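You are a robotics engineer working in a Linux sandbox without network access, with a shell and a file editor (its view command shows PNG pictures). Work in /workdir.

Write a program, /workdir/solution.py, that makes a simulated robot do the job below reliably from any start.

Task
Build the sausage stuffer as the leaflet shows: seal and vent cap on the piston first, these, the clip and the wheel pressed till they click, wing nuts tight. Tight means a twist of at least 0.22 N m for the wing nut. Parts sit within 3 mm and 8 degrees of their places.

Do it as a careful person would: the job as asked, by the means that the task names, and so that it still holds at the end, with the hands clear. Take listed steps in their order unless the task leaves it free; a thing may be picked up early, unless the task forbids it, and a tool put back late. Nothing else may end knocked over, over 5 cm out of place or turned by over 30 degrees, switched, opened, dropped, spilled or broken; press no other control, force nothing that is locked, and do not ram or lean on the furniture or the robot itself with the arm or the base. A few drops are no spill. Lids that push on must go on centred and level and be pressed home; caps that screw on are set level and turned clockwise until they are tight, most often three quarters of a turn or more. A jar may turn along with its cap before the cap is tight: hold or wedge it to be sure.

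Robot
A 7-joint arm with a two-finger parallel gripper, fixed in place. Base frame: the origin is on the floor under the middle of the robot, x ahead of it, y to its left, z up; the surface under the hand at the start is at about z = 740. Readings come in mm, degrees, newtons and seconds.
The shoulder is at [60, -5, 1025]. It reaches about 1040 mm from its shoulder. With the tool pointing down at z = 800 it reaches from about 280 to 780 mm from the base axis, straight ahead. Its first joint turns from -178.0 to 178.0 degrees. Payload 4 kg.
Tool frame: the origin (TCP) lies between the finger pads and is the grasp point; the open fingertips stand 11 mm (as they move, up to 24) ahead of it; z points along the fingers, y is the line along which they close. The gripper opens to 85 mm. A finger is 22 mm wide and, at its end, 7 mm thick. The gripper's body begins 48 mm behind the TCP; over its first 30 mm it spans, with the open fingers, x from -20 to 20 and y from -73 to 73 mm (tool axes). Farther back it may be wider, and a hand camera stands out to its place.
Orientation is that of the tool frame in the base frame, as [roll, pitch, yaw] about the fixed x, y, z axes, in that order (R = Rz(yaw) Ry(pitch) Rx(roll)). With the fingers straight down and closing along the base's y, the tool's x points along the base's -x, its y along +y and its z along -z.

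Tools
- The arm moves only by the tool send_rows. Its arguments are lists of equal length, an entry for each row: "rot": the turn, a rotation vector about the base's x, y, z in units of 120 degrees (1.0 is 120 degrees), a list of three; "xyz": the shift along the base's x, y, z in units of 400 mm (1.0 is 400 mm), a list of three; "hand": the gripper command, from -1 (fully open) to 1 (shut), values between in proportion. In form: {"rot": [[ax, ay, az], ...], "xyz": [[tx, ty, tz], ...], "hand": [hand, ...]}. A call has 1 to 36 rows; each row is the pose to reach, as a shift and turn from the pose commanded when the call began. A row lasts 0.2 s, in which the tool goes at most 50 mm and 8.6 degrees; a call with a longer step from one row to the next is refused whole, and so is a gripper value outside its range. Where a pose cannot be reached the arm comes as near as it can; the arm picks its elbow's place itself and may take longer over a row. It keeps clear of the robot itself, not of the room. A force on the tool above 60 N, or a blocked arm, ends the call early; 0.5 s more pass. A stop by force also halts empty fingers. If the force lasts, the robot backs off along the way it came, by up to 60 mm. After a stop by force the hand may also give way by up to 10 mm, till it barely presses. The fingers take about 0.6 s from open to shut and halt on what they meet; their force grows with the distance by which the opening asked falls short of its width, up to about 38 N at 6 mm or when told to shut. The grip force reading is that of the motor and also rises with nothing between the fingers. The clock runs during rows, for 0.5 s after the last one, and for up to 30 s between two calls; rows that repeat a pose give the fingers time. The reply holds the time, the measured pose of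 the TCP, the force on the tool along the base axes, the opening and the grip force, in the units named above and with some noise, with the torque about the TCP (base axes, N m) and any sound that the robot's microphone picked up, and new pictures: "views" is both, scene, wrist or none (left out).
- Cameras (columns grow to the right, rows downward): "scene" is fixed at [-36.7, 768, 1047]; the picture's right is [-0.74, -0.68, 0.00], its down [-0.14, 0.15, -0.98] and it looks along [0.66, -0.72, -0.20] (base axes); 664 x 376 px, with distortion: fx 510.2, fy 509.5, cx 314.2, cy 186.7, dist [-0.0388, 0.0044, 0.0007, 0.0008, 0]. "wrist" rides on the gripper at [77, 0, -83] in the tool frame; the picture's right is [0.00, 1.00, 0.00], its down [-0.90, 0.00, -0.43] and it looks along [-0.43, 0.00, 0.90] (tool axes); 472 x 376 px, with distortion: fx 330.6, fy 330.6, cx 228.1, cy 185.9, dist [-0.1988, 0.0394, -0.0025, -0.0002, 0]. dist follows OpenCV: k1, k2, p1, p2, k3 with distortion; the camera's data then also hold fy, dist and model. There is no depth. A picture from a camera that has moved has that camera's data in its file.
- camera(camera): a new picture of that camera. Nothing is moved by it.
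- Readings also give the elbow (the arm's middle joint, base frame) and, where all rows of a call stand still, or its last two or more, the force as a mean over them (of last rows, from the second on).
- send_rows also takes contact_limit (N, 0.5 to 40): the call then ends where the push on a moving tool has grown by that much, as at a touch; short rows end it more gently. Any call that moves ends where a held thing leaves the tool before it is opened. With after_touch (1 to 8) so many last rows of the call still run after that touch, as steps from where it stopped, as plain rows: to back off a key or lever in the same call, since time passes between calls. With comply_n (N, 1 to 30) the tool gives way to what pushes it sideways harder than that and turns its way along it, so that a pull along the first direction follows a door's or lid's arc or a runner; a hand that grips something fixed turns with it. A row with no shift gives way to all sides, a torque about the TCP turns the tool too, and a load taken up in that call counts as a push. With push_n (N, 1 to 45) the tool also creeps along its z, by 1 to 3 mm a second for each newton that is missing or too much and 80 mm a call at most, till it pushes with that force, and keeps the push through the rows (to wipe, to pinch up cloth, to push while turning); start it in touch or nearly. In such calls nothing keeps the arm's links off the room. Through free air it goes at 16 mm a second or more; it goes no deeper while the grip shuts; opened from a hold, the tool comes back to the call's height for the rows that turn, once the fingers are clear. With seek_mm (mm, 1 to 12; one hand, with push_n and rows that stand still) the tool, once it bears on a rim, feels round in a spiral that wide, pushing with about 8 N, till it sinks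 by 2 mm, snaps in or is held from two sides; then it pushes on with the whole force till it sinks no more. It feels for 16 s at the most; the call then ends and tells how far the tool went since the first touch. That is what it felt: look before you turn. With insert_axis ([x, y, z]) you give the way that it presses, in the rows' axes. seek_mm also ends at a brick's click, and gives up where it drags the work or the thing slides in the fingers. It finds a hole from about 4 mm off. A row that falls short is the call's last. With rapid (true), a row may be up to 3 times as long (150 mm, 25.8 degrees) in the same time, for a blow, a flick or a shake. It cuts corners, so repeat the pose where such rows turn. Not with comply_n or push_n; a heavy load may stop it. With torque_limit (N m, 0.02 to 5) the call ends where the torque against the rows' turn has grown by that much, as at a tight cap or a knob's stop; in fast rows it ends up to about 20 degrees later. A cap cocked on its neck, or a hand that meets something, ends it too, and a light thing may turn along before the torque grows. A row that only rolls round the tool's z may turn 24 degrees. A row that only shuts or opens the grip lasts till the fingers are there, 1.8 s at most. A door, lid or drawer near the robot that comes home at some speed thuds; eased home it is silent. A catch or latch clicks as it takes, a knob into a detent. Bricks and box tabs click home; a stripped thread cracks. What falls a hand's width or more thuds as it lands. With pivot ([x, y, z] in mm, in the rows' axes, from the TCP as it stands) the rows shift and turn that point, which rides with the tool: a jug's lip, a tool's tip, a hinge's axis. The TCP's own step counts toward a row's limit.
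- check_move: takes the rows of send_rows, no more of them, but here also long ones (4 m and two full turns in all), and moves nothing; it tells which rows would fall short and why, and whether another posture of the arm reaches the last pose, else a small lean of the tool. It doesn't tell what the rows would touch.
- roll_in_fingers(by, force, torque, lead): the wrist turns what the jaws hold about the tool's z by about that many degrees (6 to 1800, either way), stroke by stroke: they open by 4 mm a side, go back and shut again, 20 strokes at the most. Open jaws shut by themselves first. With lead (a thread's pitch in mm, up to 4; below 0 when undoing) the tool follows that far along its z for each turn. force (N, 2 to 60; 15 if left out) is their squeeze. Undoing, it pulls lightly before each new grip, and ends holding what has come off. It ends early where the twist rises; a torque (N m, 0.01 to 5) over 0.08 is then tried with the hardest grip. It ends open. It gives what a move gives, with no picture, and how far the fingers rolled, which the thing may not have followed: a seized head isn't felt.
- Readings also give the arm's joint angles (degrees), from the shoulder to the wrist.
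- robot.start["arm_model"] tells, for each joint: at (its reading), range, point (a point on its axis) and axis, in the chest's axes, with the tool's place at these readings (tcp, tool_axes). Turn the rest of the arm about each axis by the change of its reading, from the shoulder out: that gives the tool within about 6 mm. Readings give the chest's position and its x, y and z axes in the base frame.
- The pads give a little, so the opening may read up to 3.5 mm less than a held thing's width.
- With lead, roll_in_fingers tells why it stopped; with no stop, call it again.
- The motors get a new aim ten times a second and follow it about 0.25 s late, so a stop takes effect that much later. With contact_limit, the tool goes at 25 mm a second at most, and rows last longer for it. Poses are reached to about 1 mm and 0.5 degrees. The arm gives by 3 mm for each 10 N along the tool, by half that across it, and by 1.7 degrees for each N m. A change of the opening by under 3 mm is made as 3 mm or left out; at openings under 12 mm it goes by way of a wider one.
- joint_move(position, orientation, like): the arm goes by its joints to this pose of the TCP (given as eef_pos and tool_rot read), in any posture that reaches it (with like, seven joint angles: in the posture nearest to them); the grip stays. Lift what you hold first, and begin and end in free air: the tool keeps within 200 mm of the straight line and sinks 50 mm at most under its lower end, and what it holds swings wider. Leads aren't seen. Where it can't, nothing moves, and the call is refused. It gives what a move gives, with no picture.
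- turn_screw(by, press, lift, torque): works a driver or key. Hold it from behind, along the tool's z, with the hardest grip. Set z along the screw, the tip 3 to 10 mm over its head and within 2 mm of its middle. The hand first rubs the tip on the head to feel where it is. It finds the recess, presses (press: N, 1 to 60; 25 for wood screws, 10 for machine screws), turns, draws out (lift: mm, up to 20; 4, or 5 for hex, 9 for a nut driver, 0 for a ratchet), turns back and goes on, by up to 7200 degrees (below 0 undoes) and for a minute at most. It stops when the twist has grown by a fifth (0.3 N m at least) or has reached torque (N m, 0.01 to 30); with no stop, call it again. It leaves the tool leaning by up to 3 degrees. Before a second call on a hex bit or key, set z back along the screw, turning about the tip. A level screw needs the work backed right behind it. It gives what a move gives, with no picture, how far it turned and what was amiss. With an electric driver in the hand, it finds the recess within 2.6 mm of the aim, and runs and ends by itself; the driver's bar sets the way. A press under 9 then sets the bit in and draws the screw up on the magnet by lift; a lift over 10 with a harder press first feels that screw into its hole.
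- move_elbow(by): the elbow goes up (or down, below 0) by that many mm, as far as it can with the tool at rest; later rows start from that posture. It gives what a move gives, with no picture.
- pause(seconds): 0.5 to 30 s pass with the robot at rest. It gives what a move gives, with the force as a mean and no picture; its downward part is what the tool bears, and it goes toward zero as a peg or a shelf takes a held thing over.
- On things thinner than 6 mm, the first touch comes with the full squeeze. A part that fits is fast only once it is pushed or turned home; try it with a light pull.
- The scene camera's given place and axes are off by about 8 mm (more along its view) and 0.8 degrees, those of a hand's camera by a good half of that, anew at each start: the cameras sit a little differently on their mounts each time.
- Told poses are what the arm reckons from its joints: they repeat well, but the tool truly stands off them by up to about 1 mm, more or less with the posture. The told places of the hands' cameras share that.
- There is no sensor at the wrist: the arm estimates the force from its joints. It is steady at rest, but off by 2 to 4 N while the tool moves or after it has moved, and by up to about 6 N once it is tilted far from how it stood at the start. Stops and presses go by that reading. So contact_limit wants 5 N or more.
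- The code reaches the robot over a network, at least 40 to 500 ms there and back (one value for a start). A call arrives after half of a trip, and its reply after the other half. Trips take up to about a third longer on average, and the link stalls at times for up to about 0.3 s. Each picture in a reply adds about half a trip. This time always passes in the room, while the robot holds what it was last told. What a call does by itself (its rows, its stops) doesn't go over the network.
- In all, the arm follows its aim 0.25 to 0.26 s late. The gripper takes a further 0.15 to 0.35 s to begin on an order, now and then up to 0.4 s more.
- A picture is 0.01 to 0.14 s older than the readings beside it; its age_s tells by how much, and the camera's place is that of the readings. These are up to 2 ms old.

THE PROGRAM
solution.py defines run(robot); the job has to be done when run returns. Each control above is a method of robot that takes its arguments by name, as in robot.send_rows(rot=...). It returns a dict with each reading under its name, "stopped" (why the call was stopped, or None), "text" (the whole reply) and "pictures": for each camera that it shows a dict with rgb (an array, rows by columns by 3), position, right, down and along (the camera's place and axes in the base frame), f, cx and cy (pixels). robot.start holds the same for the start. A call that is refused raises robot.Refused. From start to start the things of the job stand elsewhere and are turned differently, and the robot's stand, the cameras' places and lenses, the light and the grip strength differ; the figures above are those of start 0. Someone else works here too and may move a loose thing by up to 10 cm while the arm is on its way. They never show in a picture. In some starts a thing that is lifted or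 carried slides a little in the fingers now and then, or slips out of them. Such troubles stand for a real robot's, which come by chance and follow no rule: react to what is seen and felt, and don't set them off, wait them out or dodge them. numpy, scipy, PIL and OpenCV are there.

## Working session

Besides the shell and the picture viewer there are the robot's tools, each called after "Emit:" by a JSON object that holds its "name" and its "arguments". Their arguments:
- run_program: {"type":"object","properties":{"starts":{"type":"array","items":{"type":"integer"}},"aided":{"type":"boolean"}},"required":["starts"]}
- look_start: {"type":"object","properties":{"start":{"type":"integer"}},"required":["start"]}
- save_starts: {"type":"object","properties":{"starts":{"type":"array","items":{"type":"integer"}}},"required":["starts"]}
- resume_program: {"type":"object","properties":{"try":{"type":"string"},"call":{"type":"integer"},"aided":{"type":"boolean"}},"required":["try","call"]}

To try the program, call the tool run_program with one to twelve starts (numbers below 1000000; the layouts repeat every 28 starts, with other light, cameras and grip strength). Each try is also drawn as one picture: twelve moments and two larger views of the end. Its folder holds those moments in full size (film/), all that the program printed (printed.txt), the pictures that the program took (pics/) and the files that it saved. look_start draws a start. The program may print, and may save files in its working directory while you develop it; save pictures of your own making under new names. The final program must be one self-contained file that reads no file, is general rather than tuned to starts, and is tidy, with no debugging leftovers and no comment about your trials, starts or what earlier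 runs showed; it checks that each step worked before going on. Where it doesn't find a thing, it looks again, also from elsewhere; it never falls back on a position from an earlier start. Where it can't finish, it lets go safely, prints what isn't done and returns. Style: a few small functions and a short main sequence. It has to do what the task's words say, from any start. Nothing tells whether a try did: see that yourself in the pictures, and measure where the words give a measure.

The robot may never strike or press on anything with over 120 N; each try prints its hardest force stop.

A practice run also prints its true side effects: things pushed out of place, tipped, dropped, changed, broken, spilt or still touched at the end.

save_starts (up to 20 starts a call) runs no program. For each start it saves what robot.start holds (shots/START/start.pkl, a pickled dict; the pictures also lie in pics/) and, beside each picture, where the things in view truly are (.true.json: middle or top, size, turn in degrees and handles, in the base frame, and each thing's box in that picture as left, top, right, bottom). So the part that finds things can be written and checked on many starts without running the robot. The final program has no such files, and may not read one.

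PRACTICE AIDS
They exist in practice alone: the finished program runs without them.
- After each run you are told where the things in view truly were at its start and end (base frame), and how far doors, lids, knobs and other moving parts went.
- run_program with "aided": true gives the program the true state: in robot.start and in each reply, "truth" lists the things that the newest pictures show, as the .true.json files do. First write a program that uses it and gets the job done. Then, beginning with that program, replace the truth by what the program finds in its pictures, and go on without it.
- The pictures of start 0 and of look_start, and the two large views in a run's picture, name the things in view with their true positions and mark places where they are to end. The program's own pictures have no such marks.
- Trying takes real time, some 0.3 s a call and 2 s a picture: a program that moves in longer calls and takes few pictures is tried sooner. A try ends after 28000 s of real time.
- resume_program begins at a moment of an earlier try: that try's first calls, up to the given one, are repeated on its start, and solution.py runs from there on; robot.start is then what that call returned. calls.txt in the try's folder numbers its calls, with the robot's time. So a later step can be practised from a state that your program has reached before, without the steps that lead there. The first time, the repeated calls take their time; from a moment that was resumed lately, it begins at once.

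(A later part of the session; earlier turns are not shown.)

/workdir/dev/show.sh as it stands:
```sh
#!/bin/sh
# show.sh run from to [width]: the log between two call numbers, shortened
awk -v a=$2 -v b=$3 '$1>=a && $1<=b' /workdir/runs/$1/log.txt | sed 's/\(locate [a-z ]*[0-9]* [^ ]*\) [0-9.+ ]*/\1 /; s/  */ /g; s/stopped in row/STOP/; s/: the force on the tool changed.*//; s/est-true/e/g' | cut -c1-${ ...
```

View /workdir/runs/039_start22/film.png

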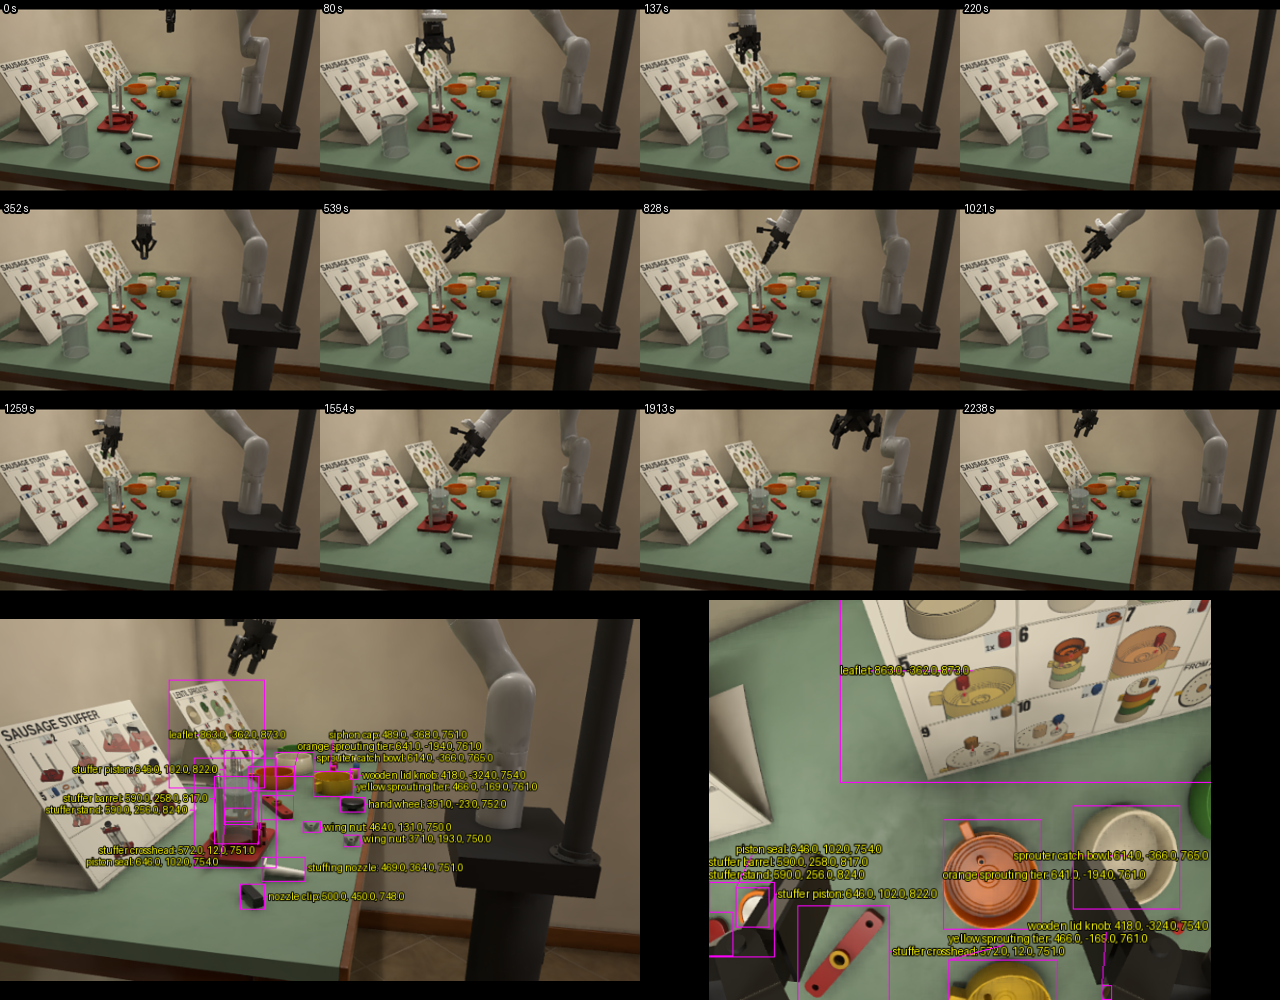

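View /workdir/runs/039_start25/film.png

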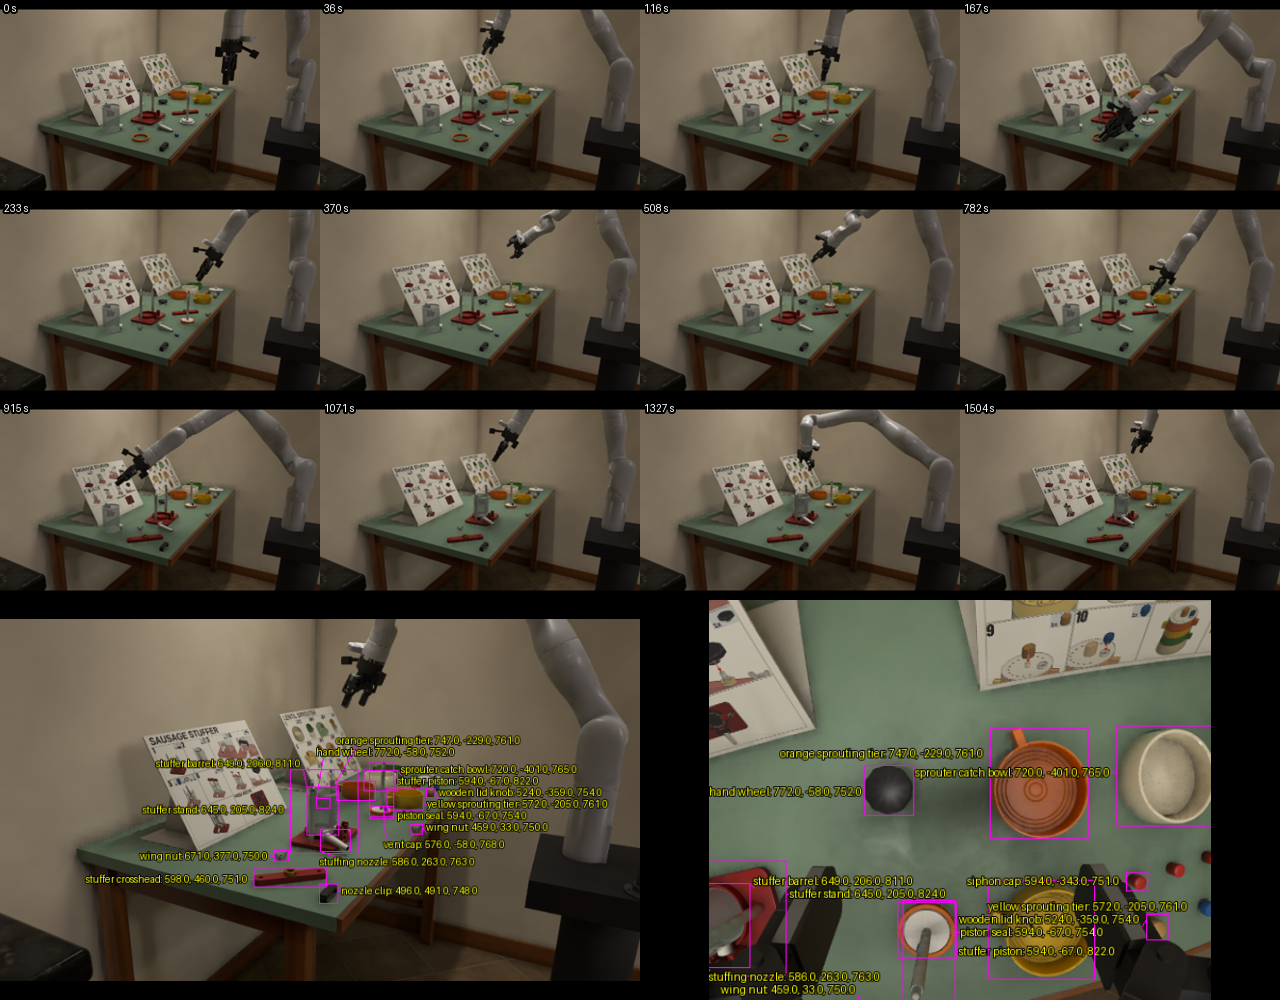

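```bash
cd /workdir; dev/show.sh 039_start22 599 800 175
```

```text
 599 1167 ===== bring the stand within reach cpu 69
 599 1167 draw_stand 0
 599 1167 ===== fit the barrel cpu 69
 599 1167 mount barrel 0
 599 1167 fit barrel
 599 1167 fetch barrel
 599 1167 right barrel
 599 1167 find barrel
 606 1181 locate barrel 0.74+0.69 [643.8 497.9 740.0 | 0.0 0.0 77.9] e (0.2 -0.3 0.5) yaw 78/78 tilt 0
 617 1205 align barrel d (0.0 -0.0 0.0 0.0 0.0 0.1) m 0.62 [643.9 497.9 740.0 | 0.0 0.0 78.0] e (0.2 -0.3 0.5) yaw 78/78 tilt 0
 617 1205 align barrel d (0.0 0.0 0.0 0.0 0.0 0.0) m 0.62 [643.9 497.9 740.0 | 0.0 0.0 78.0] e (0.2 -0.3 0.5) yaw 78/78 tilt 0
 617 1205 shelve barrel 
 617 1205 pick barrel grip(78)
 617 1205 take barrel grip(78)
 622 1216 align barrel d (0.2 0.8 0.0 0.0 0.0 -0.2) m 0.67 [644.1 498.7 740.0 | 0.0 0.0 77.9] e (0.4 0.5 0.5) yaw 78/78 tilt 0
 629 1228 set_down [726.0 -36.0 740.0 | 0.0 0.0 -15.0]
 632 1236 lower 17
 633 1239 . [727.4 -37.8 846.6 | -179.9 -29.5 -45.0] F (0.1 0.7 1.4) Tz -0.10 gap 77.5 STOP 10
 634 1240 release
 636 1244 right barrel
 636 1244 find barrel
 640 1251 locate barrel 0.68+0.64 [725.5 -36.4 740.0 | 0.0 0.0 -6.1] e (-0.1 -0.8 0.5) yaw -6/-11 tilt 0
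 651 1274 align barrel d (0.3 0.0 0.0 0.0 0.0 -4.9) m 0.70 [725.8 -36.4 740.0 | 0.0 0.0 -11.0] e (-0.3 -0.7 0.5) yaw -11/-11 tilt 0
 651 1274 align barrel d (0.0 0.0 0.0 0.0 0.0 -0.0) m 0.70 [725.8 -36.4 740.0 | 0.0 0.0 -11.1] e (-0.3 -0.7 0.5) yaw -11/-11 tilt 0
 651 1274 pick barrel grip(78)
 651 1274 take barrel grip(78)
 657 1287 align barrel d (0.4 0.5 0.0 0.0 0.0 -0.1) m 0.68 [726.2 -35.9 740.0 | 0.0 0.0 -11.2] e (0.1 -0.3 0.5) yaw -11/-11 tilt 0
 665 1301 insert barrel [0.0 0.0 14.0 | 0.0 0.0 0.0]
 666 1303 . [725.8 -36.0 1047.2 | 179.9 -14.9 18.7] F (-0.4 0.1 -0.9) Tz -0.21 gap 69.2 thud STOP 7: the held thing left the tool; th 
 666 1303 TROUBLE it slipped out of the fingers
 666 1303 recover
 666 1303 mount barrel 1
 666 1303 right stand
 666 1303 find stand
 671 1310 locate stand 0.87+0.39 [599.3 256.0 740.0 | 0.0 0.0 -88.8] e (-0.0 -0.2 1.6) yaw -89/-88 tilt 0
 671 1310 fit barrel
 671 1310 fetch barrel
 671 1310 right barrel
 671 1310 find barrel
 674 1316 locate barrel 0.60+0.27 [894.6 -63.3 778.8 | 2.7 -90.0 0.0] e (-0.6 -4.4 2.8) yaw 3/93 tilt 90
 684 1337 locate barrel 0.47+0.22 NOT FOUND
 684 1337 shelve barrel
 684 1337 pick barrel grip(78)
 684 1337 take barrel grip(78)
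 688 1349 align barrel d (0.5 2.4 0.0 0.0 0.0 0.2) m 0.66 [895.1 -60.9 778.8 | 2.9 -90.0 0.0] e (-0.1 -2.2 2.8) yaw 3/93 tilt 90
 692 1356 set_down [706.1 -71.9 740.0 | 0.0 0.0 135.0]
 696 1368 lower 17
 697 1370 . [705.0 -63.1 841.8 | 179.4 45.1 134.7] F (-1.1 1.1 0.5) Tz -0.36 gap 77.2 STOP 9
 698 1372 release
 700 1375 find barrel
 705 1384 locate barrel 0.35 NOT FOUND
 709 1391 locate barrel 0.48+0.60 [708.6 -68.6 740.0 | 0.0 0.0 -14.3] e (-6.7 -6.9 -0.5) yaw -14/-82 tilt 180
 718 1417 locate barrel 0.23 NOT FOUND
 730 1446 align barrel d (-0.0 0.6 0.0 0.0 0.0 -2.7) m 0.49 [708.6 -68.0 740.0 | 0.0 0.0 -17.0] e (-7.0 -6.2 -0.5) yaw -17/-82 tilt 180
 730 1446 align barrel d (-0.1 -0.2 0.0 0.0 0.0 -1.0) m 0.51 [708.5 -68.2 740.0 | 0.0 0.0 -156.0] e (-7.7 3.7 -0.5) yaw -156/-82 tilt 180
 730 1446 pick barrel grip(78)
 730 1446 take barrel grip(78)
 736 1460 align barrel d (1.3 -0.1 0.0 0.0 0.0 -0.0) m 0.38 [709.8 -68.3 740.0 | 0.0 0.0 -156.1] e (-6.4 3.7 -0.5) yaw -156/-82 tilt 180
 741 1470 insert barrel [0.0 0.0 14.0 | 0.0 0.0 0.0]
 746 1479 align barrel d (1.7 7.5 -5.3 3.9 -0.9 0.1) m 0.49 [601.3 263.1 799.3 | 0.9 3.8 -88.8] e (-6.0 -1.8 -5.4) yaw -89/-15 tilt 180
 746 1479 SIGHT barrel px 10.6 old e (-6.8 -5.4 0.1) yaw -89/-15 tilt 180 fit e (-6.0 -1.8 -5.4) yaw -89/-15 tilt 180
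 746 1479 align stand d (-0.1 -0.3 0.0 0.0 0.0 0.4) m 0.35 [599.2 255.7 740.0 | 0.0 0.0 -88.4] e (-0.1 -0.5 1.6) yaw -88/-88 tilt 0
 750 1485 lower 55
 751 1492 . [599.4 255.9 868.4 | 179.8 -10.5 76.7] F (1.3 0.6 0.4) Tz -0.12 gap 78.0 STOP 26
 751 1492 bear 8 (-1.2 0.0 -0.2)
 752 1493 . [599.6 255.9 868.3 | 179.9 -10.4 76.7] F (-0.4 1.1 5.8) Tz -0.16 gap 78.0 
 753 1494 . [599.9 257.1 868.1 | 179.8 -10.4 76.7] F (-0.1 0.9 7.2) Tz -0.08 gap 78.0 
 753 1494 feel
 754 1512 . [594.3 250.4 867.8 | 178.9 -10.6 80.2] F (-1.4 2.7 6.8) Tz -0.14 gap 78.0 : [-5.6, -6.8, -0.4] chest pos
 758 1516 align barrel d (1.7 7.3 -4.6 3.5 -0.8 -0.1) m 0.49 [601.2 263.9 798.2 | 1.1 3.7 -88.6] e (-4.2 3.0 -10.6) yaw -89/-15 tilt 175
 758 1516 SIGHT barrel px 10.8 old e (-5.1 -0.8 -5.8) yaw -89/-15 tilt 175 fit e (-4.2 3.0 -10.6) yaw -89/-15 tilt 175
 758 1516 align stand d (0.1 -0.3 0.0 0.0 0.0 -0.0) m 0.45 [599.3 255.4 740.0 | 0.0 0.0 -88.4] e (0.0 -0.8 1.6) yaw -88/-88 tilt 0
 762 1522 lower 55
 763 1529 . [598.9 255.9 867.9 | 179.8 -6.9 76.3] F (-1.8 1.6 -0.7) Tz -0.21 gap 78.0 STOP 29
 763 1529 bear 8 (-0.5 -0.7 -0.2)
 764 1530 . [598.9 256.4 867.9 | 179.5 -6.8 76.2] F (-3.3 1.9 5.1) Tz -0.30 gap 78.0 
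 765 1532 . [598.6 257.4 867.6 | 179.3 -6.8 76.3] F (-3.3 2.0 6.4) Tz -0.22 gap 78.0 
 765 1532 IN barrel (-0.6 2.7 0.0 -0.5 -0.5 -0.4)
 765 1532 bear 8 (-0.5 -0.7 -0.2)
 765 1532 bear 1 (-0.5 -0.7 -0.2)
 766 1533 . [598.6 257.3 867.7 | 179.3 -6.9 76.3] F (-1.2 2.0 2.5) Tz -0.18 gap 78.0 
 767 1535 . [597.4 258.0 866.7 | 179.7 -6.9 76.3] F (0.0 1.0 -0.8) Tz -0.16 gap 78.0 
 768 1536 . [597.4 257.9 866.7 | 179.7 -6.9 76.3] F (0.0 1.1 -1.1) Tz -0.16 gap 78.0 
 769 1538 . [597.9 258.8 866.7 | 179.7 -6.8 76.3] F (-1.3 1.4 2.2) Tz -0.23 gap 78.0 
 769 1538 release
 771 1542 confirm barrel [0.0 0.0 14.0 | 0.0 0.0 0.0]
 772 1542 align barrel d (0.4 0.3 3.6 -0.5 -0.1 1.4) m 0.34 [599.7 255.8 757.6 | 0.1 -0.5 -87.1] e (4.1 -2.0 -1.9) yaw -87/-26 tilt 170
 777 1552 align barrel d (-0.6 0.2 -7.3 -0.3 -1.0 1.0) m 0.29 [598.7 255.6 746.7 | 1.0 -0.4 -87.5] e (2.2 -2.3 -12.9) yaw -87/-26 tilt 170
 782 1561 align barrel d (-0.6 -0.3 1.1 -0.5 -0.0 0.4) m 0.25 [598.7 255.1 755.1 | 0.0 -0.5 -88.0] e (3.2 -2.6 -4.4) yaw -88/-26 tilt 170
 782 1561 -> 
 782 1561 TROUBLE it is not on its seat
 782 1561 recover
 783 1564 mount barrel 2
 783 1564 right stand
 783 1564 find stand
 786 1569 locate stand 0.36 NOT FOUND
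 789 1572 locate stand 0.36 NOT FOUND
 789 1572 sweep -3.838
```

```bash
cd /workdir; dev/show.sh 039_start25 572 720 175 | grep -v "locate [bpcw]"; ls runs/039_start25/ | grep "v0[67]" | head -40; cat dev/t1.py dev/meta.py
```

```text
 572 1061 insert nozzle [0.0 -53.7 31.5 | 0.0 0.0 0.0]
 574 1065 . [571.7 277.0 980.7 | 179.0 -21.4 -3.7] F (-0.9 -1.6 -0.6) Tz 0.03 gap 10.1 thud the held thing left the tool; the commanded pose i 
 574 1065 TROUBLE it slipped out of the fingers
 574 1065 recover
 574 1065 mount nozzle 1
 574 1065 right stand
 574 1065 find stand
 578 1072 locate stand 0.67+0.36 [655.2 206.1 740.0 | 0.0 0.0 -87.8] e (0.9 0.7 1.6) yaw -88/-88 tilt 0
 578 1072 fit nozzle
 578 1072 fetch nozzle
 578 1072 right nozzle
 578 1072 find nozzle
 581 1076 locate nozzle 0.29 NOT FOUND
 585 1080 locate nozzle 0.30 NOT FOUND
 585 1080 sweep -0.7561
 612 1111 locate nozzle 0.50+0.29 NOT FOUND
 612 1111 TROUBLE the nozzle is nowhere to be seen
 612 1111 recover
 612 1111 mount nozzle 2
 612 1111 right stand
 612 1111 find stand
 615 1134 locate stand 0.70+0.35 [654.8 206.0 740.0 | 0.0 0.0 -87.8] e (0.5 0.6 1.6) yaw -88/-88 tilt 0
 615 1134 fit nozzle
 615 1134 fetch nozzle
 615 1134 right nozzle
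 615 1134 find nozzle
 615 1134 sweep 0.5225
 642 1166 locate nozzle 0.47+0.31 NOT FOUND
 642 1166 TROUBLE the nozzle is nowhere to be seen
 642 1166 recover
 642 1166 mount nozzle 3
 642 1166 right stand
 642 1166 find stand
 645 1188 locate stand 0.69+0.36 [655.0 206.0 740.0 | 0.0 0.0 -87.8] e (0.7 0.7 1.6) yaw -88/-88 tilt 0
 645 1188 fit nozzle
 645 1188 fetch nozzle
 645 1188 right nozzle
 645 1188 find nozzle
 645 1188 sweep -6.45
 672 1222 locate nozzle 0.48+0.32 NOT FOUND
 672 1222 TROUBLE the nozzle is nowhere to be seen
 672 1222 recover
 672 1222 mount nozzle 4
 672 1222 right stand
 672 1222 find stand
 675 1247 locate stand 0.69+0.35 [655.1 206.1 740.0 | 0.0 0.0 -87.7] e (0.8 0.7 1.6) yaw -88/-88 tilt 0
 675 1247 fit nozzle
 675 1247 fetch nozzle
 675 1247 right nozzle
 675 1247 find nozzle
 675 1247 sweep 4.848
 702 1280 locate nozzle 0.54+0.38 [1041.6 -189.9 755.7 | 8.0 0.0 -87.2] 
 705 1307 locate nozzle 0.60+0.29 NOT FOUND
 709 1314 locate nozzle 0.32 [884.8 -205.9 741.9 | -90.0 0.0 86.4] e (298.8 -468.9 12.9) yaw 86/-17 tilt 90
 717 1328 locate nozzle 0.39 NOT FOUND
 717 1328 shelve nozzle
 717 1328 TROUBLE the nozzle cannot be gripped
 717 1328 recover
 718 1329 mount nozzle 5
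 718 1329 right stand
 718 1329 find stand
v0615_stand.jpg
v0645_stand.jpg
v0675_stand.jpg
v0709_nozzle.jpg
v0722_stand.jpg
v0761_stand.jpg
v0791_stand.jpg
from meta import *
import lib
class A: pass
def scene_of(m):
    sc=Scene(A()); sc.table=m['table']; sc.poses={KIT[k]:T for k,T in m['poses'].items()}; sc.fitted=tuple(KIT[k] for k in m['fitted']); return sc
if __name__=='__main__':
  for run,ns,part in (('025_start13',(344,449,506,552,642),STAND),('025_start11',(530,534),STAND),('025_start2',(286,290,361,408,429),PISTON)):
    M=metas(run)
    for m in M:
        if m['n'] in ns:
            s=shot_of(run,m); sc=scene_of(m); t=time.time()
            mid=sc.poses[part][:3,3]
            c=[(round(f,2),round(align(sc.mesh(part),p,[s],sc.things(part).values())[1],2)) for p,f in spot(part,[s],sc.things(part).values(),sc.table,mid,130,[SEAL,CAP]*(part is PISTON))]
            r=sc.locate(part,[s],mid,130); print(run,m['n'],r,fmt(sc.poses[part]),np.array(c).tolist(),'%.1f'%(time.time()-t))
  run='025_start2'; M=metas(run); ns=[m['n'] for m in M]
  for n in (127,226,280,301,355,373,423,441):
    k=ns.index(n); sh=[shot_of(run,m) for m in M[k-2:k+1]]; sc=scene_of(M[k]); print(n,fmt(orient(PISTON,sc.poses[PISTON],sh,sc.things(PISTON,CAP).values())))
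from lib import *
import glob,os
def metas(run):
    return pickle.load(open('/workdir/runs/%s/meta.pkl'%run,'rb'))
def shot_of(run,m):
    fs=sorted(glob.glob('/workdir/runs/%s/pics/*_wrist.json'%run)); 
    if run not in IDX: IDX[run]={tuple(json.load(open(f))['position']):f for f in fs}
    f=IDX[run][tuple(m['pic']['position'])].replace('.json','.png')
    s=Shot(dict(m['pic'],rgb=cv2.imread(f)[:,:,::-1].copy()),m['tool'],m['gap']); s.camera=s.camera@m['mount']; return s
IDX={}
def crop(s,point,half=30,scale=4,im=None):
    u=s.pixels(point).round().astype(int); im=s.picture['rgb'][:,:,::-1] if im is None else im
    c=np.pad(im,((half,half),(half,half),(0,0)))[u[1]:u[1]+2*half,u[0]:u[0]+2*half]
    return cv2.resize(c,None,fx=scale,fy=scale,interpolation=cv2.INTER_CUBIC)
```

```bash
cd /workdir; grep -h "locate stand" runs/03[389]_*/log.txt | awk '{print $5}' | sort | uniq -c | awk '{printf "%s(%s) ",$2,$1}'; python3 -c "
import cv2,numpy as np
a=cv2.imread('runs/039_start25/v0615_stand.jpg'); b=cv2.imread('runs/039_start22/v0671_stand.jpg')
cv2.imwrite('tmp/a.png',np.hstack([cv2.resize(x[150:600,250:700],None,fx=1.6,fy=1.6,interpolation=cv2.INTER_CUBIC) for x in (a,b)]))"
```

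```text
0.36(2) 0.51+0.33(2) 0.51+0.34(1) 0.51+0.35(1) 0.52+0.34(1) 0.52+0.35(1) 0.56+0.31(1) 0.56+0.32(1) 0.57+0.28(1) 0.57+0.29(1) 0.57+0.30(3) 0.57+0.31(2) 0.57+0.32(1) 0.57+0.33(2) 0.57+0.34(1) 0.57+0.35(1) 0.58+0.28(1) 0.58+0.29(3) 0.58+0.32(2) 0.58+0.33(1) 0.61+0.32(1) 0.61+0.33(1) 0.61+0.34(1) 0.62+0.32(2) 0.62+0.33(3) 0.62+0.36(1) 0.62+0.37(1) 0.64+0.39(1) 0.67+0.36(1) 0.69+0.35(2) 0.69+0.36(2) 0.70+0.33(1) 0.70+0.35(1) 0.70+0.36(1) 0.73+0.33(1) 0.73+0.37(1) 0.74+0.35(3) 0.74+0.36(2) 0.75+0.36(1) 0.85+0.37(2) 0.85+0.39(1) 0.86+0.36(2) 0.86+0.38(1) 0.87+0.36(2) 0.87+0.37(1) 0.87+0.39(1) 0.87+0.40(1) 
```

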